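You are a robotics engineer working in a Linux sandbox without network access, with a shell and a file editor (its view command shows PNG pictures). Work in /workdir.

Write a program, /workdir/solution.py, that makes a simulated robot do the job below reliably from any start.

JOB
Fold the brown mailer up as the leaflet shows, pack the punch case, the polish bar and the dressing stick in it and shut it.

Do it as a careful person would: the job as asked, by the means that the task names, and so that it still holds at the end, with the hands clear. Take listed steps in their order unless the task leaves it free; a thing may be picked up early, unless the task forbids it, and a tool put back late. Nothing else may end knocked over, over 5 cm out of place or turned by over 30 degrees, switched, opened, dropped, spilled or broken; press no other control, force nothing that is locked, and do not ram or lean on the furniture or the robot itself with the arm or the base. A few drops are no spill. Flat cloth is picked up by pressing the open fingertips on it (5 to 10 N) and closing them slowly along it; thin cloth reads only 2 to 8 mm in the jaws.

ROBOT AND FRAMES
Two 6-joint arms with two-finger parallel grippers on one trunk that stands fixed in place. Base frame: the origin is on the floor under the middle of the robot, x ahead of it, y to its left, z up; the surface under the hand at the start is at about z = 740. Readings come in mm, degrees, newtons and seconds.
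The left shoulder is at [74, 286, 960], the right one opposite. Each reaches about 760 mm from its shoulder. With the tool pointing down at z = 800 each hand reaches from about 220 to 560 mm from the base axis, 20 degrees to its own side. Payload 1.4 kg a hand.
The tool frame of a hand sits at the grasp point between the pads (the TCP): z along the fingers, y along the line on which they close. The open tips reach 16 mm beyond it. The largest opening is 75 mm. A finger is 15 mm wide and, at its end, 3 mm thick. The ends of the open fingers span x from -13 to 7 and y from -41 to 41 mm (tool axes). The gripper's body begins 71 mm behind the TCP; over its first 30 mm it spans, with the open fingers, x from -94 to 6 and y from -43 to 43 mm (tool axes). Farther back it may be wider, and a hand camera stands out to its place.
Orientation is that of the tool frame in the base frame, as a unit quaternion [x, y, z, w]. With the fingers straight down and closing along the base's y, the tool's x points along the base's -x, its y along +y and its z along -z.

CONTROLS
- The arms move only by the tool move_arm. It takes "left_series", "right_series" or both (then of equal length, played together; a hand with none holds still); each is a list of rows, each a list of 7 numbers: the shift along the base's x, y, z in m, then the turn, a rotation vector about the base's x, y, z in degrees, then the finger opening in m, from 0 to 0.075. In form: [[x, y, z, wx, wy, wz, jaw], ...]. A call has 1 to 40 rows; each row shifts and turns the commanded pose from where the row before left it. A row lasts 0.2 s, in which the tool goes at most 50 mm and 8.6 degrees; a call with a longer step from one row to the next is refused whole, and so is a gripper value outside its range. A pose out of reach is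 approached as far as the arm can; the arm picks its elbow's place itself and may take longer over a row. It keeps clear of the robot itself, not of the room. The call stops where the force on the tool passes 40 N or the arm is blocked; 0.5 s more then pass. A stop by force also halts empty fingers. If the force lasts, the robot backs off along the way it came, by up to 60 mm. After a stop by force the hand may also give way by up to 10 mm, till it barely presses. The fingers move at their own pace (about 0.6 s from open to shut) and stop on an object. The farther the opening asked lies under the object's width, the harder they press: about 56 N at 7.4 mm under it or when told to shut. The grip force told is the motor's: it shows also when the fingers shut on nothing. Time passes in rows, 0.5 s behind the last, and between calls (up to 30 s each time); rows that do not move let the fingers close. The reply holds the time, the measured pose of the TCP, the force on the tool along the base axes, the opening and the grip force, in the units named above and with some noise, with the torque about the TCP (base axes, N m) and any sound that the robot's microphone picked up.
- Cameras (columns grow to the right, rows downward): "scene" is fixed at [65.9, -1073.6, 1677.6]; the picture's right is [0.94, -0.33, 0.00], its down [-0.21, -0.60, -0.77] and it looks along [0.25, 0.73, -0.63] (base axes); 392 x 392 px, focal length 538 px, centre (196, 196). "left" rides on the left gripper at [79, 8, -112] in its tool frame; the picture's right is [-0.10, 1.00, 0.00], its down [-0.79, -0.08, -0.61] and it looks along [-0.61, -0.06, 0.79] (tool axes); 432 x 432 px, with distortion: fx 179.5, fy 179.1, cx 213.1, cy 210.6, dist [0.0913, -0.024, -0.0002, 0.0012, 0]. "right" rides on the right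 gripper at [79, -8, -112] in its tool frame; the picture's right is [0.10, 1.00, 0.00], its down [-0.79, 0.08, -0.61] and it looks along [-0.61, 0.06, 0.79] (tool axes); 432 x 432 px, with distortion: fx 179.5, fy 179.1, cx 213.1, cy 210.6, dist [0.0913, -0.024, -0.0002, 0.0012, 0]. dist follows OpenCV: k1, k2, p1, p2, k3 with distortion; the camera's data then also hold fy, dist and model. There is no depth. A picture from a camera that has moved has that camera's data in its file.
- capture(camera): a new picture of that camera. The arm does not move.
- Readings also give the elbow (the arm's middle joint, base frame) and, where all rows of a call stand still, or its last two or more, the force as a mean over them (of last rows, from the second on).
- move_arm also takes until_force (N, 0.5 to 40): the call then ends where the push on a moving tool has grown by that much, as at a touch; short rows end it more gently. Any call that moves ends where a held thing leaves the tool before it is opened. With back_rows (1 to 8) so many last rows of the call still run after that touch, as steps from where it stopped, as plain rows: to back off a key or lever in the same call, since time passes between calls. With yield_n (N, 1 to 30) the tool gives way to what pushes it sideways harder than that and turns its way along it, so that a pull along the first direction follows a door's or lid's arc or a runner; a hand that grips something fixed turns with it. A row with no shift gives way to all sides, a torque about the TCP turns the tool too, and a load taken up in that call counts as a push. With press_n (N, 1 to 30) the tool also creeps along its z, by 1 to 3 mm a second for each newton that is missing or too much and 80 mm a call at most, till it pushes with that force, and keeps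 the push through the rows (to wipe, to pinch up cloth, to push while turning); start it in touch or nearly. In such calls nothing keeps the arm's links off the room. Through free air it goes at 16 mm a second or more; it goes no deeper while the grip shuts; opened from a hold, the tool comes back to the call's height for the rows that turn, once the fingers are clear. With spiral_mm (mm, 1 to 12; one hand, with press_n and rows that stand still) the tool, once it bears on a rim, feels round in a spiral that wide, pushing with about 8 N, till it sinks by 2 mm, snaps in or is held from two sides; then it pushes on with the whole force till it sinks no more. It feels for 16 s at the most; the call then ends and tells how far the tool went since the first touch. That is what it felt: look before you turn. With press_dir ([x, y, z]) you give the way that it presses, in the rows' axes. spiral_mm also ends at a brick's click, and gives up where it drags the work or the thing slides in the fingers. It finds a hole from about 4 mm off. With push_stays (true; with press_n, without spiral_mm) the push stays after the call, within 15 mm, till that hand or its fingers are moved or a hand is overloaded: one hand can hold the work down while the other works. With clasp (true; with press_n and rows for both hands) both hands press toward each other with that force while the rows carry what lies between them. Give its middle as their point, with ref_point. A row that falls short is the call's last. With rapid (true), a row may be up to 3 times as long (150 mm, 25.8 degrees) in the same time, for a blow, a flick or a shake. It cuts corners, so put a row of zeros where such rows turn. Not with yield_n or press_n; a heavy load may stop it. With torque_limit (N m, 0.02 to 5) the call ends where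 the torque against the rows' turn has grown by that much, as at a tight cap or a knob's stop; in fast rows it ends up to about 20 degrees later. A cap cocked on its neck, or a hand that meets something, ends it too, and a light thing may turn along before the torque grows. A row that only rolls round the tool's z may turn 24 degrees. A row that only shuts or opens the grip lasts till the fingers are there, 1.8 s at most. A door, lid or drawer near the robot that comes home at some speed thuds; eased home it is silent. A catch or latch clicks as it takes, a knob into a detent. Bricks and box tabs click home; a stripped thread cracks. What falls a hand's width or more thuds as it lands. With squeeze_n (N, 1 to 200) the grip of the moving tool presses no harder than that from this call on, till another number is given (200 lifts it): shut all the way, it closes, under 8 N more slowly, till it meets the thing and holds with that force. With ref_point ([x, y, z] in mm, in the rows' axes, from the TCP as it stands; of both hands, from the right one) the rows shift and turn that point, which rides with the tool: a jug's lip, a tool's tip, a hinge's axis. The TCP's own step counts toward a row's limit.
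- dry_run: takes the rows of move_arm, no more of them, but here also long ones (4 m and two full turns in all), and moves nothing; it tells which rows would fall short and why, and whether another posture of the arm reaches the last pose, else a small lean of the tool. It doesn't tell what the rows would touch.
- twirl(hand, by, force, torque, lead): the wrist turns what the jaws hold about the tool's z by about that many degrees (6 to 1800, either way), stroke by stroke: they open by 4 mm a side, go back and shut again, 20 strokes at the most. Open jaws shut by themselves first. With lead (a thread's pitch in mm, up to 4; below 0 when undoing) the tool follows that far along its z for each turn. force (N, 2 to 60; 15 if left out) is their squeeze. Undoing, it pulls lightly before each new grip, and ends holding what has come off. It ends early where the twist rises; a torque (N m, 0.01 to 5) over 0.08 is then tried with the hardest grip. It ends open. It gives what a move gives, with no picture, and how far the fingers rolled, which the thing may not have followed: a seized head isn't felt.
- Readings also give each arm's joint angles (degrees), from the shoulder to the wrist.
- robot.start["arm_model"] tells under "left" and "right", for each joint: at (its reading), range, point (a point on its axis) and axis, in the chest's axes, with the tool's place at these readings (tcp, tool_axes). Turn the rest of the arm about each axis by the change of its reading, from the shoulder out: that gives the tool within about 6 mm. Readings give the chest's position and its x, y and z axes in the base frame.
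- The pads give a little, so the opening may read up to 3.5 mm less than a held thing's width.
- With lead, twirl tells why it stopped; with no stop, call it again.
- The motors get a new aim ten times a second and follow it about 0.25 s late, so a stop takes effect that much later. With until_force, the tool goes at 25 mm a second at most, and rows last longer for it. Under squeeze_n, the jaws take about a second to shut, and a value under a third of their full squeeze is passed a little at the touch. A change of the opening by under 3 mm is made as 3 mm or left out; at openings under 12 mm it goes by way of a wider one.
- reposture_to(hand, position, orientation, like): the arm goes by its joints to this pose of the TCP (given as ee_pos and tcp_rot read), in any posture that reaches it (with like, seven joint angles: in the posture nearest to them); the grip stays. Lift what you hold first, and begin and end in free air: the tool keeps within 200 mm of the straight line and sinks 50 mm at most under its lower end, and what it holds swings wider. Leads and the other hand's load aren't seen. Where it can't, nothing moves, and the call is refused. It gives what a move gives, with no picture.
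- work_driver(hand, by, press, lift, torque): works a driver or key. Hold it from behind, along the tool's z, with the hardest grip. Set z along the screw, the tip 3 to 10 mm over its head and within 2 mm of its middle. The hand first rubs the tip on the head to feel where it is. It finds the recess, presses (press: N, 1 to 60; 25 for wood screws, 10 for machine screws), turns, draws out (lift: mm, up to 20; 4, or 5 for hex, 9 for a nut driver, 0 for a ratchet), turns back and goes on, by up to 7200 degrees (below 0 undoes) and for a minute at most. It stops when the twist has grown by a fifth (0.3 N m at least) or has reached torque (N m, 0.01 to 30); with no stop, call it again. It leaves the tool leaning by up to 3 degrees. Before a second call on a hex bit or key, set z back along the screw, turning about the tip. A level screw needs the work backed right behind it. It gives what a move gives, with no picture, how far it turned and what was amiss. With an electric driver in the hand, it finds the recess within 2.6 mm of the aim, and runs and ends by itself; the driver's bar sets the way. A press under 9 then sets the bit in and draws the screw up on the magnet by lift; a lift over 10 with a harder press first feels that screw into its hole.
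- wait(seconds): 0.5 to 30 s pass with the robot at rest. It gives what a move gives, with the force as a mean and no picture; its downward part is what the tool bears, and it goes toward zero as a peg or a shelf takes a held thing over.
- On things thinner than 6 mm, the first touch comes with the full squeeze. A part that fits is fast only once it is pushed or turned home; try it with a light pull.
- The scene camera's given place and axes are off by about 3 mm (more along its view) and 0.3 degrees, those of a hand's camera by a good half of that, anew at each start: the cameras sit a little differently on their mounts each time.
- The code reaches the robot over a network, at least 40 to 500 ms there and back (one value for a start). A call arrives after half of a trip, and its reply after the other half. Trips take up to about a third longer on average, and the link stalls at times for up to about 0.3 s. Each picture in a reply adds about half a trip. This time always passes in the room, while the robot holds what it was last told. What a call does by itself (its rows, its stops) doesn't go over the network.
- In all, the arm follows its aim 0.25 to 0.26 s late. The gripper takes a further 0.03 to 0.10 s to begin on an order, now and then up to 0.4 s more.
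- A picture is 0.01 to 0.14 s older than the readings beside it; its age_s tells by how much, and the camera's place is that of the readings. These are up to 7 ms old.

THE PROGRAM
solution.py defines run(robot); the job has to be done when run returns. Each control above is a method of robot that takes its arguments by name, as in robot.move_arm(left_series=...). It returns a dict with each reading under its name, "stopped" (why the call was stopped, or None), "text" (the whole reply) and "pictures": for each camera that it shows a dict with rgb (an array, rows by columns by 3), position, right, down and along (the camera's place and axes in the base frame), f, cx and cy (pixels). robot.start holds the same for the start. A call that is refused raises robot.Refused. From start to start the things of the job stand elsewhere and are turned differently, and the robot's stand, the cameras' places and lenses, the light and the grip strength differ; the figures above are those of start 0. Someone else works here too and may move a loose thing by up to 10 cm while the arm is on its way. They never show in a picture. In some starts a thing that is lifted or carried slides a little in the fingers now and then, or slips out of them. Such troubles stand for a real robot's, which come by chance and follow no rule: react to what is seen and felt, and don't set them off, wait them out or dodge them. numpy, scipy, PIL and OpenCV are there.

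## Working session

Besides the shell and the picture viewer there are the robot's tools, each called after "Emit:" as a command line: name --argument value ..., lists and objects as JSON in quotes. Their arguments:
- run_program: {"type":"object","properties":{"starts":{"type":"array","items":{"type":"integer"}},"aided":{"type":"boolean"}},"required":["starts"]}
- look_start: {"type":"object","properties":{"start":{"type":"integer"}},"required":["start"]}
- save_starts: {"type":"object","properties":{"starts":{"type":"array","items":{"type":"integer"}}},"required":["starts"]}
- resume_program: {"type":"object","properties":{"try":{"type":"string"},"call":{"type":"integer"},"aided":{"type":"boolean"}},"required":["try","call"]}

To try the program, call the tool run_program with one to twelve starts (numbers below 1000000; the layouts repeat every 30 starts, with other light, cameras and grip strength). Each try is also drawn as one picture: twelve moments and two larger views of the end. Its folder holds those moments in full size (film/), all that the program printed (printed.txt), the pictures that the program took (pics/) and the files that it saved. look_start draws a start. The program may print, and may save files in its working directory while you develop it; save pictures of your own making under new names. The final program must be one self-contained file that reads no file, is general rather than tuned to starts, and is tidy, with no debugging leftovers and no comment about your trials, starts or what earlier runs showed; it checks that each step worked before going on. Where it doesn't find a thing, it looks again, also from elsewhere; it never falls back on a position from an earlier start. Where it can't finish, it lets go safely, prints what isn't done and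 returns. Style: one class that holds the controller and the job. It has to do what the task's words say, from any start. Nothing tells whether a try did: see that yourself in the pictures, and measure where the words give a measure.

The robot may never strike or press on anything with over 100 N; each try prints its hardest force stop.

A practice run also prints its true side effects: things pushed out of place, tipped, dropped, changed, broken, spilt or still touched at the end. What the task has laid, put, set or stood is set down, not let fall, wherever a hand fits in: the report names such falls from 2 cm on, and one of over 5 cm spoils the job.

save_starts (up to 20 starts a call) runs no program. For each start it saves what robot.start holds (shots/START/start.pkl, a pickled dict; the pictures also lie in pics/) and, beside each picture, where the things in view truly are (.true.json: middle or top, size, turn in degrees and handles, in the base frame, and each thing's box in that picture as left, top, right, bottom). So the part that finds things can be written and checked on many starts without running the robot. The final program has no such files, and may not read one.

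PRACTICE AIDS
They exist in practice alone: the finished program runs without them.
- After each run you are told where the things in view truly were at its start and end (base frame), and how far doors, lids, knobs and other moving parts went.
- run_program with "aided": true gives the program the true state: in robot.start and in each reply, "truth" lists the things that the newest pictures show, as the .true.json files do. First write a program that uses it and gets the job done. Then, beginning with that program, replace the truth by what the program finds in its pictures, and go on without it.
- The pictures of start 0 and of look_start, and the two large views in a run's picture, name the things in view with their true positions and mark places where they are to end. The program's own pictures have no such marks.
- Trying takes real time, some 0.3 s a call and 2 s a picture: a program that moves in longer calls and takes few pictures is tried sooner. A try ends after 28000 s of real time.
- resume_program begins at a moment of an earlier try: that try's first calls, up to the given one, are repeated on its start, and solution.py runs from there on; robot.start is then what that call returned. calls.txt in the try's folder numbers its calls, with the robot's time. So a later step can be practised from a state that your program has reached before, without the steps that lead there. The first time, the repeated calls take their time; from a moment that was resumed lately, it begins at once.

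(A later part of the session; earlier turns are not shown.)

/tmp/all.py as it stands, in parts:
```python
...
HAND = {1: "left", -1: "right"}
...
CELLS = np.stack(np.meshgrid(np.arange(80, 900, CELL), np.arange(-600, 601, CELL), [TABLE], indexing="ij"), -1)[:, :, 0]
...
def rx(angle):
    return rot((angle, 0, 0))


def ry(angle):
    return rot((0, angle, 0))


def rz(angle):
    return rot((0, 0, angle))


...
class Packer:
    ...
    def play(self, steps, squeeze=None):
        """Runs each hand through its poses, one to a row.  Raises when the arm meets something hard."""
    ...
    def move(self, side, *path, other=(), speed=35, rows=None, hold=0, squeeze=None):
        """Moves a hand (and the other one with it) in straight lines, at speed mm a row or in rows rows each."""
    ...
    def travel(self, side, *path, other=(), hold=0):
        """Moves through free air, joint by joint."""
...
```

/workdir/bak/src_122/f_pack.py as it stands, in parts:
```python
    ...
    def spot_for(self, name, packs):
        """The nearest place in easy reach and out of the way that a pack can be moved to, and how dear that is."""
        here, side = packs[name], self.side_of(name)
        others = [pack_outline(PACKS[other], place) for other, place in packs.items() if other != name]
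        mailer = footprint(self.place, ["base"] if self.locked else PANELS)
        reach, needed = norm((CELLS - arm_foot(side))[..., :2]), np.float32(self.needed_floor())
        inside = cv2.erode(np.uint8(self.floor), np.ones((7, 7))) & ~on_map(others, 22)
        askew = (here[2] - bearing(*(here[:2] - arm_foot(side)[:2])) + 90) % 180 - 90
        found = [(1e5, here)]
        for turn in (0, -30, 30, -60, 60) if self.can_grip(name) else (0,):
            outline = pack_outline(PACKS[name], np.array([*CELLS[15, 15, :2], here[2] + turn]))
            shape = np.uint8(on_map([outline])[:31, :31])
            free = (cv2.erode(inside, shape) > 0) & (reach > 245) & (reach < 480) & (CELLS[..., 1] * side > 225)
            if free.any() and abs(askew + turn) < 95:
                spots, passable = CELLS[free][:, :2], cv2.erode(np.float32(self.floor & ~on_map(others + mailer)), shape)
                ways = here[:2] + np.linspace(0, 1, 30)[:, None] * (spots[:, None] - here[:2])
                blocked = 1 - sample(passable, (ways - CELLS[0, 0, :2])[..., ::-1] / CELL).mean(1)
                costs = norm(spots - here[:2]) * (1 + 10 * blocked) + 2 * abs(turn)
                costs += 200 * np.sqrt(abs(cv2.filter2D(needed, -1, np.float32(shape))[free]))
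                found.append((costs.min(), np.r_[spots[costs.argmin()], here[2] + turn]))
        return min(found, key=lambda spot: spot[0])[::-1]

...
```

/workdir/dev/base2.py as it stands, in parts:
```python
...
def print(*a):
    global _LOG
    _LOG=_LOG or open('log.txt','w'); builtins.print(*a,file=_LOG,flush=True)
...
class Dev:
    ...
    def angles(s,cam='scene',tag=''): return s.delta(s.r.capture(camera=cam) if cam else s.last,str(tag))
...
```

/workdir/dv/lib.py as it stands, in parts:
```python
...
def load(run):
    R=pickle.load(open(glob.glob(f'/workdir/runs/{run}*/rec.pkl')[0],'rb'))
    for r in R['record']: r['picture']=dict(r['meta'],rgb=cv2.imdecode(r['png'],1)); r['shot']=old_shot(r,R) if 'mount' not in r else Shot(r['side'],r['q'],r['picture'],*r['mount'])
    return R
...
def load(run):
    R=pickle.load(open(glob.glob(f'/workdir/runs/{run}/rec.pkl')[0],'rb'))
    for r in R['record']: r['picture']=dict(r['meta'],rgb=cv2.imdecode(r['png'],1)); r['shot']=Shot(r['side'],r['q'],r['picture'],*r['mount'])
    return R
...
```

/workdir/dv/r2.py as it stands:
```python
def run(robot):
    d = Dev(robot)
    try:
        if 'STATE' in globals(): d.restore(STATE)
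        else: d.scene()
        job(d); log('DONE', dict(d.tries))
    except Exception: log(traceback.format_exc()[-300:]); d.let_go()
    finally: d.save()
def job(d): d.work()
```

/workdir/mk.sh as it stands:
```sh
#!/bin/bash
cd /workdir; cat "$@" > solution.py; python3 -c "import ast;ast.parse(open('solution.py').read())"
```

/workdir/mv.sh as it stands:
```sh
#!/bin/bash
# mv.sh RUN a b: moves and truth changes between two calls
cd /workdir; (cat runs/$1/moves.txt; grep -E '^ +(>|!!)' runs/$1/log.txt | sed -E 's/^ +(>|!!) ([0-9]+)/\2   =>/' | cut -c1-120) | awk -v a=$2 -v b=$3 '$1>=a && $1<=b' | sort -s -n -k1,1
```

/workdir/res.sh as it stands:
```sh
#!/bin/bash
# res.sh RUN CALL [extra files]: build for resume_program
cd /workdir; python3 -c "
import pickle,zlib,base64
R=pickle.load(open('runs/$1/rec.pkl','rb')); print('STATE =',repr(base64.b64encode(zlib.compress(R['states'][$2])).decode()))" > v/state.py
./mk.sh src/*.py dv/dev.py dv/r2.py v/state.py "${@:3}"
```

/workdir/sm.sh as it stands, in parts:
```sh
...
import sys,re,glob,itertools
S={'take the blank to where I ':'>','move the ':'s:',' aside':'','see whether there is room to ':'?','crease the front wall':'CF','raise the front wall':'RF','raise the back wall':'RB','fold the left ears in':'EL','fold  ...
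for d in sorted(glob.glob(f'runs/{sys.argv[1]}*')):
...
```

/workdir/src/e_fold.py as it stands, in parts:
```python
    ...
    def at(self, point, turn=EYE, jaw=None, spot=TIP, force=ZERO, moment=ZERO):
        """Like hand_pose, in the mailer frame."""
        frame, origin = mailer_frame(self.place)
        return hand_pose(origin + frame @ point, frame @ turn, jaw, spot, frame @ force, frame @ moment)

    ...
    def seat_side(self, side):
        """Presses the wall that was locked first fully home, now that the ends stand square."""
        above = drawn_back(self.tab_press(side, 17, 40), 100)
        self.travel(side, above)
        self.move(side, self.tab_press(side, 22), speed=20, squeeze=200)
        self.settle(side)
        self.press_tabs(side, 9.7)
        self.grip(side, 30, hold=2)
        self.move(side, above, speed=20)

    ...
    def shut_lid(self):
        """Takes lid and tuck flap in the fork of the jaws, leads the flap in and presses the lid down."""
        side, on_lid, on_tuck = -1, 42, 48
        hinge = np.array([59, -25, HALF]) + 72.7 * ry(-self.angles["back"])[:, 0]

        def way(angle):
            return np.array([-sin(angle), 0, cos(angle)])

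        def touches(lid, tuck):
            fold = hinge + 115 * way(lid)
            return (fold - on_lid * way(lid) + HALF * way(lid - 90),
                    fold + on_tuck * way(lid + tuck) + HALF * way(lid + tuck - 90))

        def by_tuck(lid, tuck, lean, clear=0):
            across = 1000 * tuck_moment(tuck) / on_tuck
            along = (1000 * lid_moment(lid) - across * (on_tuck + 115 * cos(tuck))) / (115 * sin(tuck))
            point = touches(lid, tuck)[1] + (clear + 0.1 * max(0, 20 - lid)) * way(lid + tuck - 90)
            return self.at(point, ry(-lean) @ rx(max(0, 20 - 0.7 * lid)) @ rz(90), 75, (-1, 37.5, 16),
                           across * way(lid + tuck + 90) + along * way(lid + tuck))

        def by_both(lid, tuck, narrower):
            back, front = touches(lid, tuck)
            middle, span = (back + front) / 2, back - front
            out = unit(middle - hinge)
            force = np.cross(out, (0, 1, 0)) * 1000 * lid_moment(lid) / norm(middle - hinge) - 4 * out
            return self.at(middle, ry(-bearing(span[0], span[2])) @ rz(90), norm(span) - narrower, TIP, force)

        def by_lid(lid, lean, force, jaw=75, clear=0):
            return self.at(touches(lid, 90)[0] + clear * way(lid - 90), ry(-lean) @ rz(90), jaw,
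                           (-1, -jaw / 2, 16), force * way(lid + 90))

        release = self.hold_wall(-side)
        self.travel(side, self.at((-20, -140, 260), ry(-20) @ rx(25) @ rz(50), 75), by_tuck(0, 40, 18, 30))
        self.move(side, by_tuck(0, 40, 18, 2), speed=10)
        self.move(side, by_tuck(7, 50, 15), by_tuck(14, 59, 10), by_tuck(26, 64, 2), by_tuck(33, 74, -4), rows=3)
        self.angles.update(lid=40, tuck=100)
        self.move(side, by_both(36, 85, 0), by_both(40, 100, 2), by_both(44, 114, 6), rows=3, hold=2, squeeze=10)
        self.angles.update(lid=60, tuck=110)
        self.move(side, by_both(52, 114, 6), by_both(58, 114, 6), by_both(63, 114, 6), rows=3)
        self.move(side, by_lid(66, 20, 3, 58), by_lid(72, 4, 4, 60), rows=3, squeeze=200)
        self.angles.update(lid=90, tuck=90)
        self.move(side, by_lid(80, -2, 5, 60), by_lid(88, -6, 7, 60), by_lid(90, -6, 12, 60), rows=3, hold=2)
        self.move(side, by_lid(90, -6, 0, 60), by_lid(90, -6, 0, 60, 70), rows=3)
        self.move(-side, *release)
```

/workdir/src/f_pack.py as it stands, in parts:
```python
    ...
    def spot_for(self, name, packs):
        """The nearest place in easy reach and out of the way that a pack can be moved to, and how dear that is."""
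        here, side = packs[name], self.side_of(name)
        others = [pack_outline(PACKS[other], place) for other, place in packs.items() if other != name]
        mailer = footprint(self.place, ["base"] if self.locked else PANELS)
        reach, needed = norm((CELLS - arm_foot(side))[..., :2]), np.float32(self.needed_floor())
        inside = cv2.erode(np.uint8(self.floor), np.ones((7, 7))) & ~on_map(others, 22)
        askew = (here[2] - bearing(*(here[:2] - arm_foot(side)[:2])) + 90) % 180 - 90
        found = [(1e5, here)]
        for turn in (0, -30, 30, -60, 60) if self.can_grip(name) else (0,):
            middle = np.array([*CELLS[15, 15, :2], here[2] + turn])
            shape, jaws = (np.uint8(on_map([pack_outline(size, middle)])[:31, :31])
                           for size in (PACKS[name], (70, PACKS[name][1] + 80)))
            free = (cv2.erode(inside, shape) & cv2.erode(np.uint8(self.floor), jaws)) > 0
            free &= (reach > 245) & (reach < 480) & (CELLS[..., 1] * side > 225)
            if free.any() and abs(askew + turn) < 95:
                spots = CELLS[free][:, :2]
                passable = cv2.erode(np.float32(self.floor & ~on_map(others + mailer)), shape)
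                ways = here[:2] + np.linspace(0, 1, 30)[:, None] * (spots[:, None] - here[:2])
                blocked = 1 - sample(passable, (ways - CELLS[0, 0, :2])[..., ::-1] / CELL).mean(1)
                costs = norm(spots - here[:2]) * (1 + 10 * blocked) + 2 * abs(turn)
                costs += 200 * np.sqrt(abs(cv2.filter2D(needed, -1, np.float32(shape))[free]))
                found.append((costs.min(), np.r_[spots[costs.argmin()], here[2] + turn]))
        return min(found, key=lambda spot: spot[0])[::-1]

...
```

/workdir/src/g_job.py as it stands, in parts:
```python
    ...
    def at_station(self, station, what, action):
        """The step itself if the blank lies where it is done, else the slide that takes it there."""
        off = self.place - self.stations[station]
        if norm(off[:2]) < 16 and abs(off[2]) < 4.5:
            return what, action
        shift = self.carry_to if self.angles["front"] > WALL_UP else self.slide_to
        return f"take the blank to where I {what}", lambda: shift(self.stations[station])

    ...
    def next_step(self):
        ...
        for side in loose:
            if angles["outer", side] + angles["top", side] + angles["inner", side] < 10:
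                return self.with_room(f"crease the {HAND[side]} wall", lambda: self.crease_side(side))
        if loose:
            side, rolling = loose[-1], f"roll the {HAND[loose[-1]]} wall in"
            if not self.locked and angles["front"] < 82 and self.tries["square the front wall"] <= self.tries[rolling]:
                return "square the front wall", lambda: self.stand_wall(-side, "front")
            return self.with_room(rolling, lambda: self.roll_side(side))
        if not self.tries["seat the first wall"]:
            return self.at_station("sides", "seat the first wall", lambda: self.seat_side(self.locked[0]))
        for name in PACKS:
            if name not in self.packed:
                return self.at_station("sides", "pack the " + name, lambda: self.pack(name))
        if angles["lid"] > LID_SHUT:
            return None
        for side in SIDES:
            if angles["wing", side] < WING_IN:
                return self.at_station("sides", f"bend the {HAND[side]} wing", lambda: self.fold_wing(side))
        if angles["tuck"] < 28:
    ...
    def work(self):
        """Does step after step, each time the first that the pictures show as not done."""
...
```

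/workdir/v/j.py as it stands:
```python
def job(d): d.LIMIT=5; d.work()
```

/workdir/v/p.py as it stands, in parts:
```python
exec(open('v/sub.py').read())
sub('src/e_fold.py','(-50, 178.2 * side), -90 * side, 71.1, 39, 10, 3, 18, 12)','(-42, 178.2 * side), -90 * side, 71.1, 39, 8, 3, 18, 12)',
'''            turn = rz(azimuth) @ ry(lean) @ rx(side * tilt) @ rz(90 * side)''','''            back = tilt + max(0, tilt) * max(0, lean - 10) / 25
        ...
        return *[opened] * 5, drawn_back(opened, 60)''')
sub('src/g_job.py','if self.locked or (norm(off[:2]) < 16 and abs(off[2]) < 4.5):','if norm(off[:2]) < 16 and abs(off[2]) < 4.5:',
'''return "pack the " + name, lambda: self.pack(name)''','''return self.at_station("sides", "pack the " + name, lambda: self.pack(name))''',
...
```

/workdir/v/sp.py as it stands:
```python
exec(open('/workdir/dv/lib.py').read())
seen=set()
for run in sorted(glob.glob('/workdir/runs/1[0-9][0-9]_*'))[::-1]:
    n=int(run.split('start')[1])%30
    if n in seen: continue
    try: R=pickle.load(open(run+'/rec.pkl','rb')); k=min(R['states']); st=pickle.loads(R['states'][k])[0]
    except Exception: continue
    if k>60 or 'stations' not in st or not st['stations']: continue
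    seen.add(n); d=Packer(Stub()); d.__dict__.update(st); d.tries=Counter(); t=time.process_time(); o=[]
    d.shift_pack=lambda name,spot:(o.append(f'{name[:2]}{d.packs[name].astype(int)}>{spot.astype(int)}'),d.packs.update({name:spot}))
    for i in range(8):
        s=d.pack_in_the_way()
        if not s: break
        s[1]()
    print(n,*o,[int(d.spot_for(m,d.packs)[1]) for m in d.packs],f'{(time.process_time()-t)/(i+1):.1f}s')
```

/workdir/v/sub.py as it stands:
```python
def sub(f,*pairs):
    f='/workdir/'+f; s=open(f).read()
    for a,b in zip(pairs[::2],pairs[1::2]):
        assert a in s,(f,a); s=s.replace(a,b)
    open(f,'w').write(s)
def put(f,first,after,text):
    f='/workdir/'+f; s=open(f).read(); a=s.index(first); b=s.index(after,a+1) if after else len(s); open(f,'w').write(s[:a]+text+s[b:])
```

```bash
cd /workdir && python3 - <<'E'
exec(open('/workdir/v/sub.py').read())
sub('src/f_pack.py','''            free = (cv2.erode(inside, shape) & cv2.erode(np.uint8(self.floor), jaws)) > 0
            free &= (reach > 245) & (reach < 480) & (CELLS[..., 1] * side > 225)
''','''            free = (cv2.erode(inside, shape) > 0) & (reach > 245) & (reach < 480) & (CELLS[..., 1] * side > 225)
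''','''                costs += 200 * np.sqrt(abs(cv2.filter2D(needed, -1, np.float32(shape))[free]))
''','''                costs += 200 * np.sqrt(abs(cv2.filter2D(needed, -1, np.float32(shape))[free]))
                costs += 150 * (cv2.erode(np.uint8(self.floor), jaws)[free] == 0)
''')
E
python3 v/sp.py | sort -n > /tmp/after.txt; sed -i -E 's/ [0-9.]+s$//; s/ +/ /g' /tmp/after.txt; diff /tmp/before.txt /tmp/after.txt | grep '>' | grep -v '^<'; grep -nE "^==|pack |lto|lin" runs/125_start77/log.txt | sed -n '1,12p;/roll the left/,/pack the polish/p' | cut -c1-150; ./mv.sh 125_start77 405 445 | cut -c1-130
```

```text
> 2 pu[462 282 6]>[535 325 -23] dr[ 563 -329 105]>[ 535 -330 105] [150, 1, 0]
> 7 pu[579 385 108]>[535 365 108] po[ 369 -315 80]>[ 370 -390 80] dr[ 615 -173 130]>[ 535 -335 130] [0, 0, 0]
> 9 po[ 549 -198 106]>[ 535 -335 106] dr[ 330 -300 13]>[ 320 -360 13] [1, 0, 0]
> 10 pu[450 398 91]>[520 375 31] dr[ 471 -235 97]>[ 510 -310 97] [0, 1, 0]
> 11 dr[ 477 -304 52]>[ 495 -325 52] po[ 333 -338 12]>[ 335 -365 12] [7, 0, 0]
> 14 pu[392 385 90]>[395 405 90] po[ 509 -156 8]>[ 535 -235 68] dr[ 445 -348 152]>[ 465 -370 152] [0, 0, 0]
> 15 po[ 588 -111 100]>[ 535 -250 100] dr[ 385 -250 35]>[ 525 -370 5] [0, 0, 0]
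> 18 pu[473 290 26]>[535 350 26] po[ 540 -172 28]>[ 535 -310 28] dr[ 342 -247 40]>[ 295 -370 40] [0, 0, 0]
> 26 po[ 348 -274 177]>[ 510 -355 177] [11, 0, 10]
3:   pack punch [537.4 404.    5.4] true [ 541.  405.  748. -176.    0.]
4:   pack polis [ 418.7 -308.7  154.7] true [ 422. -309.  748.  155.    0.]
5:   pack dress [ 622.8 -232.5   95.4] true [ 629. -231.  748.  -85.    0.]
6:== 47 t=79 move the polish bar aside
7:   pack hover polis True [ 1.6 -0.2 -0.1] [ 0.3 -0.2 -0.4]
8:   pack polis [ 382.2 -375.9  156. ] true [ 386. -376.  748.  155.    0.]
10:== 72 t=118 move the dressing stick aside
11:   pack dress [ 539.4 -330.3   85.3] true [ 544. -330.  748.  -95.    0.]
13:== 93 t=152 take the blank to where I crease the front wall
16:== 109 t=182 crease the front wall
21:== 127 t=219 raise the front wall
29:== 153 t=269 take the blank to where I raise the back wall
94:== 358 t=714 roll the left wall in
95:   > 368 lou=76 lto=8 lin=30
97:   > 370 lou=89 lto=31 lin=99
98:   > 371 lbaea=90 lto=50 lin=124
100:   > 372 lto=57
102:   > 375 lto=52
103:   > 376 lto=57
104:   > 377 lto=54 lin=121
105:   > 378 lto=59
107:   > 380 lto=64 lin=116
108:   > 381 lto=70 lin=110
109:   > 382 lto=82 lin=98
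111:   > 383 lto=86 lin=94
113:   look [386.3  -0.   -2. ] off truth [-0.4 -0.3 -0. ] at [386   0  -2] lfrea=82(90) lbaea=82(90) lto=62(86) 
114:== 398 t=790 seat the first wall
119:== 420 t=832 pack the punch case
120:   pack punch [538.  404.6   5.4] true [ 541.  405.  748. -176.    0.]
121:   pack hover punch True [ 1.7 -0.3  0. ] [  1.3  -1.1 181.4]
123:== 449 t=886 pack the polish bar
153:DONE {'move the polish bar aside': 1, 'move the dressing stick aside': 1, 'take the blank to where I crease the front wall': 1, 'crease the front 
405 press_tabs:1271 r at[10 -95 7] e[-1.1 -2.7 2.5] r[-1 1 0] F[-2 -2 21] j9.6/0
405   => rto=91 rin=90
406 press_tabs:1271 r at[10 -95 7] e[-1.3 -3.2 2. ] r[-1 1 0] F[-3 -1 25] j9.6/1
407 press_tabs:1271 r at[10 -95 7] e[-4.3 -5.7 -2.1] r[-1 1 0] F[-3 -1 28] j9.6/0
408 press_tabs:1274 r at[10 -95 12] e[0.3 -2.7 -0.1] r[0 0 0] F[-1 -3 -1] j9.6/1
409 grip:790 r at[10 -95 12] e[0.1 -1.8 -0.2] r[0 0 0] F[0 0 0] j29.6/0
409   => m=[387  -4  -1]
410 seat_side:1284 r at[-46 -95 100] e[3. -2.6 1.5] r[0 0 0] F[5 3 -1] j39.6/0
411 both_to:809 l at[-23 189 190] e[0.4 -0.4 -0.6] r[0 0 0] F[-1 0 -1] j75.1/0 r at[-10 -190 190] e[-1.4 -0.3 -1.2] r[0 0 0] F[-2 
412 both_to:809 l at[-34 229 190] e[-1.8 1. -0.1] r[0 0 0] F[3 1 1] j75.1/0 r at[-18 -231 190] e[-1. -1.3 1.2] r[0 0 0] F[2 -1 0] 
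415 both_to:809 l at[-101 127 160] e[0.7 0.1 1.2] r[0 0 0] F[2 0 0] j75.1/0 r at[-92 -133 160] e[1.4 -0.3 0.3] r[0 0 0] F[2 1 1] j
418 both_to:809 l at[-23 189 190] e[-1.7 0.3 -1.6] r[0 0 0] F[-4 -2 -1] j75.1/0 r at[-10 -190 190] e[-1.5 0.9 -1.1] r[0 0 0] F[-2 
421 sees_pack:870 l at[145 409 122] e[-0.1 -2.3 0.7] r[0 0 0] F[-3 -1 0] j75.1/0 r at[-11 -183 190] e[0.8 1.1 -0.4] r[0 0 0] F[-3 
423 sees_pack:870 l at[101 401 80] e[-0.4 0.7 0.2] r[0 0 0] F[-4 -1 -2] j68.1/0 r at[-11 -183 190] e[0.8 1. -0.4] r[0 0 0] F[-1 0 
425 grip_pack:1501 l at[143 410 25] e[-0.6 -0.5 -1.9] r[0 0 0] F[-13 -2 1] j68.1/0
426 settle:787 l at[143 410 25] e[-1. 0.1 -3.2] r[0 0 0] F[6 1 -1] j68.1/0
427 settle:787 l at[143 410 25] e[3. 0.2 4.1] r[0 -1 0] F[10 3 0] j68.1/0
428 settle:787 l at[143 410 25] e[-2.6 -1. -2.5] r[0 1 0] F[-12 -2 1] j68.1/0
429 grip_pack:1503 l at[143 410 3] e[-0.4 -0.4 1. ] r[0 0 0] F[1 1 2] j68.1/0
430 grip:790 l at[143 410 3] e[-0.6 -0.3 -1. ] r[0 0 0] F[-4 -1 0] j41.8/16
431 pack:1533 l at[79 396 110] e[-2.9 -0.8 -4.1] r[0 1 0] F[5 2 -2] j41.8/17
432 pack:1536 l at[-13 14 120] e[-2.5 0.1 -6.7] r[1 1 0] F[-4 7 -4] j41.8/16
433 pack:1539 l at[9 14 22] e[-3.6 1.7 -6.1] r[1 1 0] F[-1 0 0] j41.8/17
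434 settle:787 l at[9 14 22] e[-2.4 1.4 -2. ] r[0 1 0] F[-1 1 -1] j41.8/17
435 settle:787 l at[9 14 22] e[-0.5 0.5 -0.4] r[0 0 0] F[-2 1 -1] j41.8/17
436 pack:1541 l at[12 14 10] e[-0.2 0.1 1.2] r[0 0 0] F[-2 2 0] j41.8/17
437 grip:790 l at[12 14 10] e[0.7 -0.8 1.6] r[0 0 0] F[-1 1 -1] j51.8/0
438 pack:1544 l at[-12 14 115] e[4.2 -0.5 4.5] r[-1 -1 0] F[0 1 -1] j51.8/0
439 pack:1548 l at[-40 160 140] e[-1.1 0.3 -0.7] r[0 0 0] F[-4 0 -1] j51.8/0
440 both_to:809 l at[-12 197 190] e[-0. -0.7 -1.6] r[0 0 0] F[0 0 -1] j74.7/0 r at[-11 -183 190] e[1.5 0.4 -0. ] r[0 0 0] F[-1 0 1
441 both_to:809 l at[-23 236 190] e[0.1 0.9 1.4] r[0 0 0] F[1 1 0] j74.7/0 r at[-21 -224 190] e[-1.4 -1.1 0.4] r[0 0 0] F[3 0 1] j
444 both_to:809 l at[-92 136 160] e[1.7 -0.6 0.7] r[0 0 0] F[1 0 0] j74.7/0 r at[-91 -124 160] e[0.1 -0.4 1.1] r[0 0 0] F[3 1 0] j
```

```bash
cd /workdir && ./mv.sh 125_start77 366 388 | cut -c1-110; echo; for r in runs/12[35]*; do echo -n "${r:5} "; python3 - $r <<'E'
import pickle,sys
R=pickle.load(open(sys.argv[1]+'/rec.pkl','rb')); a=R['record'][-1]['truth'][1]
print(*[f"{a[k,s]:.1f}" for s in (-1,1) for k in ('outer','top','inner')], f"F{a['front']:.1f} B{a['back']:.1f} L{a['lid']:.1f} T{a['tuck']:.1f}", f"W{a['wing',1]:.0f},{a['wing',-1]:.0f}")
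E
done
```

```text
366 lift_side:1201 l at[-12 262 7] e[-0.2 -0.5 -0.4] r[0 0 0] F[0 0 2] j0.0/44
367 lift_side:1202 l at[-12 235 6] e[1.8 7. 0.9] r[0 0 1] F[1 5 0] j0.0/44
368 lift_side:1203 l at[7 102 127] e[-0.4 -0.9 0.6] r[0 0 0] F[1 1 0] j0.0/44
368   => lou=76 lto=8 lin=30
369 lift_side:1207 l at[16 128 102] e[-1.2 -2.6 2.4] r[-1 0 -1] F[-1 0 3] j75.1/0
369   => lou=78
370 lift_side:1209 l at[1 76 46] e[-1.2 2.5 -2.6] r[0 0 0] F[1 1 1] j53.3/0
370   => lou=89 lto=31 lin=99
371   => lbaea=90 lto=50 lin=124
371   => ['stopped in row 11 (left hand): the held thing left the tool; the commanded pose is now the measured
372   => lto=57
372   => ['stopped in row 4 (left hand): the held thing left the tool; the commanded pose is now the measured 
373 roll_side:1232 l at[0 96 20] e[-1.8 -1.2 1.3] r[0 0 0] F[-2 0 5] j8.1/47
374 grip:790 l at[0 96 20] e[-1.7 -1.1 1.4] r[0 0 0] F[0 -2 5] j8.1/47
375 press_tabs:1266 l at[10 95 17] e[-4.8 -2.2 -1. ] r[0 1 0] F[-3 0 1] j14.4/1
375   => lto=52
376 press_tabs:1267 l at[10 95 13] e[-4.6 -0.5 2.2] r[0 1 -1] F[-3 -1 7] j8.1/50
376   => lto=57
377 press_tabs:1266 l at[10 95 17] e[-3.7 -2. -1.2] r[0 1 -1] F[0 -1 -1] j14.4/1
377   => lto=54 lin=121
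378   => lto=59
378   => ['stopped in row 4 (left hand): the held thing left the tool; the commanded pose is now the measured 
379 press_tabs:1267 l at[10 95 13] e[-3.8 -0.5 1.3] r[0 1 -1] F[-3 0 8] j9.2/3
380 press_tabs:1271 l at[10 95 10] e[-4.2 -0.7 2.9] r[0 1 -1] F[-1 -1 15] j9.2/3
380   => lto=64 lin=116
381 press_tabs:1271 l at[10 95 9] e[-4.6 -0.4 2.7] r[0 1 -1] F[-3 0 21] j9.2/4
381   => lto=70 lin=110
382 press_tabs:1271 l at[10 95 8] e[-5.1 -0.2 1.8] r[0 1 0] F[-4 0 26] j9.2/4
382   => lto=82 lin=98
382   => ['heard: click, click']
383 press_tabs:1271 l at[10 95 7] e[-9. 2.5 -3. ] r[1 1 0] F[-3 -1 28] j9.2/4
383   => lto=86 lin=94
384 press_tabs:1274 l at[10 95 12] e[-2.9 -0.6 0.3] r[0 0 0] F[-3 1 3] j9.2/3
385 grip:790 l at[10 95 12] e[-2. -1.9 1.1] r[0 0 0] F[0 0 1] j30.3/0
386 roll_side:1246 l at[-46 95 95] e[0.3 1.9 -1.3] r[0 0 0] F[2 -2 -2] j30.3/0
386   => back=89
387 grip:790 r at[27 -96 44] e[-8.6 -4.4 -7. ] r[-1 2 0] F[0 0 2] j40.0/0
388 leave_ear:1164 r at[-10 -96 91] e[-0.7 -0.2 0.1] r[0 0 0] F[0 -2 0] j40.0/0

123_start66 89.6 90.2 89.3 89.6 88.9 90.5 F89.3 B91.0 L91.3 T88.4 W90,91
123_start68 89.6 89.2 90.2 89.6 89.9 89.5 F89.3 B91.0 L91.3 T88.4 W90,90
123_start69 89.6 89.7 89.7 89.6 89.4 90.0 F89.3 B91.0 L91.3 T88.4 W91,89
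123_start70 89.6 90.0 89.4 89.6 90.1 89.3 F89.3 B91.0 L91.3 T88.4 W90,90
123_start72 89.6 89.8 89.6 89.6 89.3 90.1 F89.3 B91.0 L91.3 T88.4 W89,91
123_start74 89.6 89.3 90.1 89.6 89.3 90.1 F89.3 B91.0 L91.3 T88.4 W89,91
123_start75 89.6 89.2 90.2 89.6 89.8 89.6 F89.3 B91.0 L91.3 T88.4 W89,89
123_start76 89.6 87.4 92.0 89.6 89.6 89.9 F89.3 B91.0 L91.3 T88.4 W89,90
123_start79 89.6 89.8 89.7 89.6 89.9 89.6 F89.3 B91.0 L91.3 T88.4 W90,90
123_start90 89.6 89.8 89.7 89.6 90.0 89.4 F89.3 B91.0 L91.3 T88.4 W90,89
125_start67 89.6 89.7 89.8 89.6 90.6 88.9 F89.3 B91.0 L91.3 T88.4 W92,89
125_start71 89.6 89.6 89.8 89.6 89.7 89.7 F89.3 B91.0 L91.3 T88.4 W89,89
125_start73 89.6 89.5 90.0 89.6 89.8 89.6 F89.3 B91.0 L91.3 T88.4 W90,89
125_start77 89.6 89.3 90.1 89.6 85.6 93.8 F89.3 B91.0 L91.3 T88.4 W89,89
125_start78 89.6 90.3 89.1 89.6 90.0 89.4 F89.3 B91.0 L91.3 T88.4 W90,89
125_start80 89.6 89.0 90.4 89.6 89.8 89.6 F89.3 B91.0 L91.3 T88.4 W91,90
125_start81 0.0 -0.1 0.1 0.0 -0.1 0.0 F0.0 B0.0 L0.0 T-0.0 W0,0
125_start82 89.6 89.3 90.1 89.6 90.0 89.4 F89.3 B91.0 L91.3 T88.4 W89,90
125_start83 89.6 89.4 90.0 89.6 89.3 90.1 F89.3 B91.0 L91.3 T88.4 W91,89
125_start84 89.6 89.3 90.1 89.6 90.4 89.1 F89.3 B91.0 L91.3 T88.4 W89,89
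```

```bash
cd /workdir && cp -r src bak/src_126 && python3 - <<'E'
exec(open('/workdir/v/sub.py').read())
sub('src/g_job.py','''        if not self.tries["seat the first wall"]:
            return self.at_station("sides", "seat the first wall", lambda: self.seat_side(self.locked[0]))
''','''        for side in self.locked:
            if not self.tries[f"seat the {HAND[side]} wall"]:
                return self.at_station("sides", f"seat the {HAND[side]} wall", lambda: self.seat_side(side))
''')
sub('src/e_fold.py','"""Presses the wall that was locked first fully home, now that the ends stand square."""','"""Presses a locked wall fully home, now that the ends stand square."""',
'''        def by_tuck(lid, tuck, lean, clear=0):
''','''        def by_tuck(lid, tuck, clear=0):
            lean = np.interp(lid, (0, 7, 14, 26, 33, 60), (18, 15, 10, 2, -4, -28))
''',
'''        side, on_lid, on_tuck = -1, 42, 48
''','''        side, on_lid, on_tuck, start = -1, 42, 48, self.angles["lid"] * (self.angles["lid"] > 8)
        bend = max(40, self.angles["tuck"] * (start > 0))
''')
put('src/e_fold.py','''        self.travel(side, self.at((-20, -140, 260)''','''        self.angles.update(lid=90, tuck=90)''','''        above = self.at((-20, -140, 260), ry(-20) @ rx(25) @ rz(50), 75)
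        if start < 58:
            bending = [(max(lid, start), max(tuck, bend)) for lid, tuck in ((7, 50), (14, 59), (26, 64), (33, 74))]
            self.travel(side, above, by_tuck(start, bend, 30))
            self.move(side, by_tuck(start, bend, 2), speed=10)
            self.move(side, *[by_tuck(*stage) for stage in bending], rows=3)
            self.angles.update(lid=40, tuck=100)
            self.move(side, by_both(36, 85, 0), by_both(40, 100, 2), by_both(44, 114, 6), rows=3, hold=2, squeeze=10)
            self.angles.update(lid=60, tuck=110)
            self.move(side, by_both(52, 114, 6), by_both(58, 114, 6), by_both(63, 114, 6), rows=3)
            self.move(side, by_lid(66, 20, 3, 58), by_lid(72, 4, 4, 60), rows=3, squeeze=200)
        else:
            self.travel(side, above, by_lid(start, 4, 0, 60, 60))
            self.move(side, by_lid(start, 4, 0, 60), speed=10)
''')
sub('src/e_fold.py','''        def by_both(lid, tuck, narrower):
''','''        def by_both(lid, tuck, narrower):
            lid = max(lid, start)
''')
sub('sm.sh',"'seat the first wall':'SEAT'","'seat the first wall':'SEAT','seat the left wall':'SL','seat the right wall':'SR'")
E
./sm.sh 125_start83 x | sed -E 's/\{[^}]*\}//g'; ./mv.sh 125_start83 604 620 | cut -c1-120
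cat > v/j2.py <<'E'
def job(d):
    d.LIMIT=4; d.tries['seat the left wall']=d.tries['seat the right wall']=1
    plan=list(ABORT); play=d.play
    def broken(steps,squeeze=None):
        play(steps,squeeze)
        st=[f for f in traceback.extract_stack() if f.name=='shut_lid']
        if plan and st and d.angles['lid']==plan[0]:
            plan.pop(0); raise RuntimeError('injected')
    d.play=broken; d.work()
E
echo 'ABORT=[40,60]' > v/ab.py; ./res.sh 125_start83 604 v/ab.py v/j2.py
```

```text
125_start83 s:pu@47 s:po@65 s:dr@85 >CF@109 CF@125 RF@143 >RB@170 RB@186 >EL@211 EL@227 ER@257 CL@284 CR@302 SQ@320 WR@338 WL@377 SEAT@414 p:pu@436 p:pu@458 p:po@484 p:dr@512 GL@538 GR@559 T@580 LID@604 None@626  
605 hold_down:937 l at[-10 126 128] e[-1.4 -0.8 -0.3] r[0 0 0] F[-1 0 1] j0.0/42
606 hold_down:938 l at[-10 100 84] e[0.3 -0.7 -0.2] r[0 0 0] F[-2 1 2] j0.0/42
607 hold_down:940 l at[-10 96 77] e[-0.5 2.1 -2.3] r[1 0 0] F[1 0 13] j0.0/42
608 shut_lid:1375 r at[90 -25 259] e[-0.5 -1.5 -0. ] r[0 0 0] F[-8 -4 -5] j75.0/0
609 shut_lid:1376 r at[68 -25 241] e[-0.8 -0.1 0.9] r[0 0 0] F[6 5 3] j75.0/0
610 shut_lid:1377 r at[-12 -25 155] e[10.2 -0.3 -0.5] r[0 -2 0] F[-3 -2 3] j75.0/0
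610   => lid=29 tuck=81
611 shut_lid:1379 r at[-15 -25 120] e[-3.8 -2.2 -3. ] r[0 1 0] F[-1 2 2] j46.0/2
611   => lid=49 tuck=110
612 shut_lid:1381 r at[-26 -25 94] e[-2.7 -1.9 -3.6] r[0 1 0] F[1 4 1] j45.8/1
612   => lid=68
613 shut_lid:1382 r at[-40 -25 96] e[-2.7 -0.9 -4.1] r[0 1 0] F[1 2 2] j61.2/2
613   => lid=72 tuck=103
614 shut_lid:1384 r at[-44 -25 79] e[-0.1 0.1 -5.9] r[0 0 0] F[0 1 10] j60.7/0
614   => lid=91 tuck=88
615 shut_lid:1385 r at[-44 -25 149] e[0.3 -0.9 -0.9] r[0 0 0] F[-3 -3 -2] j61.0/0
616 shut_lid:1386 l at[-10 126 128] e[0.1 -0.5 1.6] r[0 0 0] F[-1 -1 -2] j0.0/42
617 both_to:809 l at[-9 200 190] e[-1.2 -0.1 -0.4] r[0 0 0] F[0 0 0] j74.5/0 r at[-22 -179 190] e[0.8 -0.7 -0.6] r[0 0 1
618 both_to:809 l at[-18 241 190] e[-0.4 1.4 0.9] r[0 0 1] F[2 0 0] j74.5/0 r at[-33 -219 190] e[-1. 0.6 0.1] r[0 0 0] F
```

Emit:
resume_program --try "runs/125_start83" --call 604 --aided true

```text
start 83: the program ran to its end; ended at 1442 s after 67 calls; force stops 0; side effects: none; picture: runs/127_start83/film.png
truly, at the start (base frame, mm): brown mailer middle [328.0, 20.0, 741.0], turned -76.0 degrees; punch case middle [575.0, 348.0, 748.0], turned -52.0 degrees; brown mailer inside top [332.0, 21.0, 743.0], turned -76.0 degrees; polish bar middle [562.0, -131.0, 748.0], turned 6.0 degrees; dressing stick middle [358.0, -294.0, 748.0], turned -150.0 degrees; brown mailer left outer wall middle [296.0, 152.0, 741.0], turned to -0.0 degrees (shut 90.0, open 0.0); brown mailer left wall top middle [287.0, 190.0, 741.0], turned to 0.0 degrees (shut 90.0, open 0.0); brown mailer left back ear middle [391.0, 160.0, 741.0], turned to 0.0 degrees (shut 90.0, open 0.0); brown mailer left front ear middle [208.0, 116.0, 741.0], turned to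 -0.0 degrees (shut 90.0, open 0.0); brown mailer right front ear middle [265.0, -120.0, 741.0], turned to -0.0 degrees (shut 90.0, open 0.0); brown mailer right outer wall middle [360.0, -111.0, 741.0], turned to -0.0 degrees (shut 90.0, open 0.0); brown mailer right wall top middle [369.0, -150.0, 741.0], turned to 0.0 degrees (shut 90.0, open 0.0); brown mailer back wall middle [421.0, 43.0, 741.0], turned to -0.0 degrees (shut 90.0, open 0.0); brown mailer left inner wall middle [278.0, 228.0, 741.0], turned to 0.0 degrees (shut 90.0, open 0.0); brown mailer front wall middle [235.0, -2.0, 741.0], turned to -0.0 degrees (shut 90.0, open 0.0); brown mailer right inner wall middle [378.0, -188.0, 741.0], turned to 0.0 degrees (shut 90.0, open 0.0)
truly, at the end (base frame, mm): brown mailer right wall top middle [412.0, -107.0, 815.0], turned to 88.1 degrees (shut 90.0, open 0.0); brown mailer left wall top middle [380.0, 81.0, 815.0], turned to 89.0 degrees (shut 90.0, open 0.0); brown mailer right lid wing middle [413.0, -99.0, 785.0], turned to 89.2 degrees (shut 90.0, open 0.0); brown mailer right outer wall middle [413.0, -110.0, 778.0], turned to 89.6 degrees (shut 90.0, open 0.0); brown mailer right inner wall middle [412.0, -103.0, 779.0], turned to 91.3 degrees (shut 90.0, open 0.0); brown mailer left outer wall middle [380.0, 84.0, 778.0], turned to 89.6 degrees (shut 90.0, open 0.0); brown mailer left lid wing middle [383.0, 73.0, 785.0], turned to 90.9 degrees (shut 90.0, open 0.0); brown mailer left inner wall middle [381.0, 77.0, 779.0], turned to 90.4 degrees (shut 90.0, open 0.0); brown mailer lid middle [397.0, -13.0, 812.0], turned to 91.3 degrees (shut 90.0, open 0.0); brown mailer front wall middle [338.0, -23.0, 778.0], turned to 89.3 degrees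 (shut 90.0, open 0.0); brown mailer tuck flap middle [341.0, -22.0, 777.0], turned to 88.4 degrees (shut 90.0, open 0.0); brown mailer back wall middle [454.0, -3.0, 778.0], turned to 91.0 degrees (shut 90.0, open 0.0); scrap tray middle [445.0, -470.0, 755.0], turned -88.0 degrees
truly, parts that move: brown mailer left outer wall turns from 90 (shut) to 0 (open) degrees: -0 at the start, -0.1 to 90.3 on the way, 89.6 at the end; brown mailer left wall top turns from 90 (shut) to 0 (open) degrees: 0 at the start, -1.3 to 90.4 on the way, 89 at the end; brown mailer left back ear turns from 90 (shut) to 0 (open) degrees: 0 at the start, -35.8 to 165.6 on the way, 89.5 at the end; brown mailer left front ear turns from 90 (shut) to 0 (open) degrees: -0 at the start, -20.7 to 162.5 on the way, 89.5 at the end; brown mailer right front ear turns from 90 (shut) to 0 (open) degrees: -0 at the start, -20.7 to 166.8 on the way, 89.5 at the end; brown mailer right outer wall turns from 90 (shut) to 0 (open) degrees: -0 at the start, -0.1 to 90.4 on the way, 89.6 at the end; brown mailer right wall top turns from 90 (shut) to 0 (open) degrees: 0 at the start, -1.6 to 91 on the way, 88.1 at the end; brown mailer back wall turns from 90 (shut) to 0 (open) degrees: -0 at the start, -0.1 to 148.9 on the way, 91 at the end
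Trouble as I shut the lid: injected
Trouble as I shut the lid: injected
```

```bash
cd /workdir && cut -c1-170 runs/127_start83/log.txt; cat runs/127_start83/printed.txt
```

```text
   > 0 tuck=38 lwi=91 lou=90 lto=89 lin=90 rfrea=90 rbaea=90 rwi=89 rou=90 rto=90 rin=90 m=[389  -1   3]
== 604 t=1286 shut the lid
   > 605 front=90 back=90 lfrea=90 lbaea=90
   > 610 lid=29 tuck=78
   > 611 lid=49 tuck=109
   > 612 tuck=100
   > 613 lid=25 tuck=56
   > 614 lid=21 lwi=102
   > 615 lwi=91
   look [385.9  -9.9   2.1] off truth [ 0.3 -0.5  0.3] at [386 -10   2]  
== 625 t=1328 shut the lid
   > 631 lid=32 tuck=81
   > 632 lid=48 tuck=113
   > 633 lid=67
   > 634 tuck=106
   > 635 lid=35 tuck=64
   > 636 lid=30 lwi=105
   > 637 lwi=91
   > 638 m=[396 -13  10]
   > 642 lid=35
   look [392.9 -21.    8.9] off truth [0.5 0.6 0.1] at [393 -21   9]  
== 647 t=1382 shut the lid
   > 654 tuck=70
   > 655 tuck=83
   > 656 lid=53 tuck=111
   > 657 lid=70
   > 658 lid=73 tuck=102
   > 659 lid=91 tuck=88
   look [392.4 -20.8   9. ] off truth [0.  0.8 0.2] at [392 -21   9]  
== 671 t=1440 None
DONE {'move the punch case aside': 1, 'move the polish bar aside': 1, 'move the dressing stick aside': 1, 'take the blank to where I crease the front wall': 1, 'crease th
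Trouble as I shut the lid: injected
Trouble as I shut the lid: injected
```

```bash
cd /workdir && cp -r src bak/src_127 && ./mk.sh src/*.py dv/dev.py dv/r2.py v/j.py && sed -n '/def shut_lid/,$p' src/e_fold.py | head -12
```

```text
    def shut_lid(self):
        """Takes lid and tuck flap in the fork of the jaws, leads the flap in and presses the lid down."""
        side, on_lid, on_tuck, start = -1, 42, 48, self.angles["lid"] * (self.angles["lid"] > 8)
        bend = max(40, self.angles["tuck"] * (start > 0))
        hinge = np.array([59, -25, HALF]) + 72.7 * ry(-self.angles["back"])[:, 0]

        def way(angle):
            return np.array([-sin(angle), 0, cos(angle)])

        def touches(lid, tuck):
            fold = hinge + 115 * way(lid)
            return (fold - on_lid * way(lid) + HALF * way(lid - 90),
```

Emit:
run_program --starts '[85,86,87,88,89,91,92,93,94,95]' --aided true

```text
start 85: the program ran to its end; ended at 1299 s after 673 calls; force stops 0; side effects: none; picture: runs/128_start85/film.png
truly, at the start (base frame, mm): brown mailer middle [303.0, -76.0, 741.0], turned -75.0 degrees; punch case middle [492.0, 243.0, 748.0], turned 135.0 degrees; brown mailer inside top [306.0, -74.0, 743.0], turned -75.0 degrees; polish bar middle [370.0, -390.0, 748.0], turned 115.0 degrees; dressing stick middle [581.0, -337.0, 748.0], turned -24.0 degrees; brown mailer right wall top middle [347.0, -245.0, 741.0], turned to 0.0 degrees (shut 90.0, open 0.0); brown mailer right outer wall middle [337.0, -206.0, 741.0], turned to -0.0 degrees (shut 90.0, open 0.0); brown mailer right inner wall middle [357.0, -283.0, 741.0], turned to 0.0 degrees (shut 90.0, open 0.0); brown mailer right front ear middle [242.0, -217.0, 741.0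], turned to -0.0 degrees (shut 90.0, open 0.0); brown mailer left outer wall middle [268.0, 55.0, 741.0], turned to -0.0 degrees (shut 90.0, open 0.0); brown mailer left wall top middle [258.0, 94.0, 741.0], turned to 0.0 degrees (shut 90.0, open 0.0); brown mailer left inner wall middle [248.0, 132.0, 741.0], turned to 0.0 degrees (shut 90.0, open 0.0); brown mailer left back ear middle [363.0, 66.0, 741.0], turned to 0.0 degrees (shut 90.0, open 0.0); brown mailer left front ear middle [181.0, 18.0, 741.0], turned to -0.0 degrees (shut 90.0, open 0.0); brown mailer right back ear middle [425.0, -169.0, 741.0], turned to 0.0 degrees (shut 90.0, open 0.0); brown mailer front wall middle [210.0, -100.0, 741.0], turned to -0.0 degrees (shut 90.0, open 0.0)
truly, at the end (base frame, mm): brown mailer left wall top middle [391.0, 87.0, 815.0], turned to 90.1 degrees (shut 90.0, open 0.0); brown mailer right wall top middle [390.0, -103.0, 815.0], turned to 88.9 degrees (shut 90.0, open 0.0); brown mailer left outer wall middle [391.0, 91.0, 778.0], turned to 89.6 degrees (shut 90.0, open 0.0); brown mailer right outer wall middle [390.0, -106.0, 778.0], turned to 89.6 degrees (shut 90.0, open 0.0); brown mailer left lid wing middle [393.0, 79.0, 785.0], turned to 89.2 degrees (shut 90.0, open 0.0); brown mailer right lid wing middle [391.0, -95.0, 785.0], turned to 89.2 degrees (shut 90.0, open 0.0); brown mailer left inner wall middle [391.0, 83.0, 779.0], turned to 89.3 degrees (shut 90.0, open 0.0); brown mailer right inner wall middle [390.0, -99.0, 779.0], turned to 90.5 degrees (shut 90.0, open 0.0); brown mailer lid middle [391.0, -8.0, 812.0], turned to 91.3 degrees (shut 90.0, open 0.0); brown mailer front wall middle [331.0, -7.0, 778.0], turned to 89.3 degrees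 (shut 90.0, open 0.0); brown mailer tuck flap middle [334.0, -7.0, 777.0], turned to 88.4 degrees (shut 90.0, open 0.0); brown mailer back wall middle [449.0, -8.0, 778.0], turned to 91.0 degrees (shut 90.0, open 0.0); scrap tray middle [345.0, -570.0, 755.0], turned -88.0 degrees; leaflet middle [736.0, -10.0, 873.0], turned -92.0 degrees
truly, parts that move: brown mailer right wall top turns from 90 (shut) to 0 (open) degrees: 0 at the start, -1.5 to 90.8 on the way, 88.9 at the end; brown mailer right outer wall turns from 90 (shut) to 0 (open) degrees: -0 at the start, -0.1 to 90.3 on the way, 89.6 at the end; brown mailer right inner wall turns from 90 (shut) to 0 (open) degrees: 0 at the start, 0 to 112.7 on the way, 90.5 at the end; brown mailer right front ear turns from 90 (shut) to 0 (open) degrees: -0 at the start, -23 to 167.2 on the way, 89.5 at the end; brown mailer left outer wall turns from 90 (shut) to 0 (open) degrees: -0 at the start, -0.1 to 90.3 on the way, 89.6 at the end; brown mailer left wall top turns from 90 (shut) to 0 (open) degrees: 0 at the start, -1.6 to 91.3 on the way, 90.1 at the end; brown mailer left inner wall turns from 90 (shut) to 0 (open) degrees: 0 at the start, 0 to 108.9 on the way, 89.3 at the end; brown mailer left back ear turns from 90 (shut) to 0 (open) degrees: 0 at the start, -35.8 to 166.5 on the way, 89.5 at the end

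start 86: the program ran to its end; ended at 1231 s after 614 calls; force stops 0; side effects: none; picture: runs/128_start86/film.png
truly, at the start (base frame, mm): brown mailer middle [368.0, 44.0, 741.0], turned -63.0 degrees; punch case middle [513.0, 342.0, 748.0], turned -97.0 degrees; brown mailer inside top [371.0, 46.0, 743.0], turned -63.0 degrees; polish bar middle [341.0, -277.0, 748.0], turned 178.0 degrees; dressing stick middle [336.0, -358.0, 748.0], turned -4.0 degrees; brown mailer left outer wall middle [307.0, 165.0, 741.0], turned to -0.0 degrees (shut 90.0, open 0.0); brown mailer left wall top middle [289.0, 200.0, 741.0], turned to 0.0 degrees (shut 90.0, open 0.0); brown mailer left front ear middle [229.0, 110.0, 741.0], turned to -0.0 degrees (shut 90.0, open 0.0); brown mailer left inner wall middle [272.0, 235.0, 741.0], turned to 0.0 degrees (shut 90.0, open 0.0); brown mailer left back ear middle [397.0, 195.0, 741.0], turned to 0.0 degrees (shut 90.0, open 0.0); brown mailer front wall middle [283.0, 1.0, 741.0], turned to -0.0 degrees (shut 90.0, open 0.0); brown mailer back wall middle [453.0, 87.0, 741.0], turned to -0.0 degrees (shut 90.0, open 0.0); brown mailer right front ear middle [338.0, -107.0, 741.0], turned to -0.0 degrees (shut 90.0, open 0.0); brown mailer left lid wing middle [486.0, 231.0, 741.0], turned to 0.0 degrees (shut 90.0, open 0.0); brown mailer lid middle [537.0, 129.0, 741.0], turned to -0.0 degrees (shut 90.0, open 0.0); brown mailer right outer wall middle [428.0, -77.0, 741.0], turned to -0.0 degrees (shut 90.0, open 0.0)
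truly, at the end (base frame, mm): brown mailer right wall top middle [376.0, -102.0, 815.0], turned to 88.6 degrees (shut 90.0, open 0.0); brown mailer left wall top middle [377.0, 89.0, 815.0], turned to 90.1 degrees (shut 90.0, open 0.0); brown mailer right outer wall middle [376.0, -105.0, 778.0], turned to 89.6 degrees (shut 90.0, open 0.0); brown mailer right lid wing middle [378.0, -94.0, 785.0], turned to 89.4 degrees (shut 90.0, open 0.0); brown mailer left outer wall middle [377.0, 92.0, 778.0], turned to 89.6 degrees (shut 90.0, open 0.0); brown mailer right inner wall middle [376.0, -98.0, 779.0], turned to 90.8 degrees (shut 90.0, open 0.0); brown mailer left lid wing middle [378.0, 80.0, 785.0], turned to 90.2 degrees (shut 90.0, open 0.0); brown mailer left inner wall middle [377.0, 85.0, 779.0], turned to 89.3 degrees (shut 90.0, open 0.0); brown mailer lid middle [377.0, -7.0, 812.0], turned to 91.3 degrees (shut 90.0, open 0.0); brown mailer front wall middle [317.0, -6.0, 778.0], turned to 89.3 degrees (shut 90.0, open 0.0); brown mailer tuck flap middle [320.0, -6.0, 777.0], turned to 88.4 degrees (shut 90.0, open 0.0); brown mailer back wall middle [435.0, -7.0, 778.0], turned to 91.0 degrees (shut 90.0, open 0.0); scrap tray middle [395.0, -470.0, 755.0], turned -88.0 degrees; leaflet middle [781.0, 63.0, 873.0], turned -87.0 degrees
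truly, parts that move: brown mailer left outer wall turns from 90 (shut) to 0 (open) degrees: -0 at the start, -0.1 to 90.1 on the way, 89.6 at the end; brown mailer left wall top turns from 90 (shut) to 0 (open) degrees: 0 at the start, -1.3 to 90.6 on the way, 90.1 at the end; brown mailer left front ear turns from 90 (shut) to 0 (open) degrees: -0 at the start, -22.2 to 163.7 on the way, 89.5 at the end; brown mailer left inner wall turns from 90 (shut) to 0 (open) degrees: 0 at the start, 0 to 104.3 on the way, 89.3 at the end; brown mailer left back ear turns from 90 (shut) to 0 (open) degrees: 0 at the start, -35.5 to 169.5 on the way, 89.5 at the end; brown mailer front wall turns from 90 (shut) to 0 (open) degrees: -0 at the start, -0 to 147.5 on the way, 89.3 at the end; brown mailer back wall turns from 90 (shut) to 0 (open) degrees: -0 at the start, -0.1 to 148.6 on the way, 91 at the end; brown mailer right front ear turns from 90 (shut) to 0 (open) degrees: -0 at the start, -22.2 to 164 on the way, 89.5 at the end

start 87: the program ran to its end; ended at 1165 s after 641 calls; force stops 0; side effects: none; picture: runs/128_start87/film.png
truly, at the start (base frame, mm): brown mailer middle [372.0, 45.0, 741.0], turned -89.0 degrees; punch case middle [620.0, 321.0, 748.0], turned 93.0 degrees; brown mailer inside top [376.0, 45.0, 743.0], turned -89.0 degrees; polish bar middle [560.0, -230.0, 748.0], turned 149.0 degrees; dressing stick middle [361.0, -315.0, 748.0], turned -6.0 degrees; brown mailer right front ear middle [280.0, -78.0, 741.0], turned to -0.0 degrees (shut 90.0, open 0.0); brown mailer front wall middle [277.0, 43.0, 741.0], turned to -0.0 degrees (shut 90.0, open 0.0); brown mailer right wall top middle [375.0, -130.0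, 741.0], turned to 0.0 degrees (shut 90.0, open 0.0); brown mailer right inner wall middle [376.0, -169.0, 741.0], turned to 0.0 degrees (shut 90.0, open 0.0); brown mailer right outer wall middle [375.0, -90.0, 741.0], turned to -0.0 degrees (shut 90.0, open 0.0); brown mailer left front ear middle [276.0, 165.0, 741.0], turned to -0.0 degrees (shut 90.0, open 0.0); brown mailer left outer wall middle [370.0, 180.0, 741.0], turned to -0.0 degrees (shut 90.0, open 0.0); brown mailer left wall top middle [370.0, 220.0, 741.0], turned to 0.0 degrees (shut 90.0, open 0.0); brown mailer back wall middle [468.0, 47.0, 741.0], turned to -0.0 degrees (shut 90.0, open 0.0); brown mailer left back ear middle [465.0, 168.0, 741.0], turned to 0.0 degrees (shut 90.0, open 0.0); brown mailer right back ear middle [469.0, -75.0, 741.0], turned to 0.0 degrees (shut 90.0, open 0.0)
truly, at the end (base frame, mm): brown mailer left wall top middle [386.0, 101.0, 815.0], turned to 89.5 degrees (shut 90.0, open 0.0); brown mailer right wall top middle [382.0, -90.0, 815.0], turned to 89.4 degrees (shut 90.0, open 0.0); brown mailer left outer wall middle [386.0, 104.0, 778.0], turned to 89.6 degrees (shut 90.0, open 0.0); brown mailer left lid wing middle [387.0, 93.0, 785.0], turned to 89.4 degrees (shut 90.0, open 0.0); brown mailer left inner wall middle [386.0, 97.0, 779.0], turned to 89.9 degrees (shut 90.0, open 0.0); brown mailer right outer wall middle [381.0, -93.0, 778.0], turned to 89.6 degrees (shut 90.0, open 0.0); brown mailer right lid wing middle [383.0, -82.0, 785.0], turned to 89.2 degrees (shut 90.0, open 0.0); brown mailer right inner wall middle [382.0, -86.0, 779.0], turned to 90.0 degrees (shut 90.0, open 0.0); brown mailer lid middle [384.0, 5.0, 812.0], turned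 to 91.4 degrees (shut 90.0, open 0.0); brown mailer front wall middle [324.0, 7.0, 778.0], turned to 89.3 degrees (shut 90.0, open 0.0); brown mailer tuck flap middle [327.0, 7.0, 777.0], turned to 88.2 degrees (shut 90.0, open 0.0); brown mailer back wall middle [442.0, 4.0, 778.0], turned to 90.9 degrees (shut 90.0, open 0.0); scrap tray middle [445.0, -520.0, 755.0], turned -88.0 degrees
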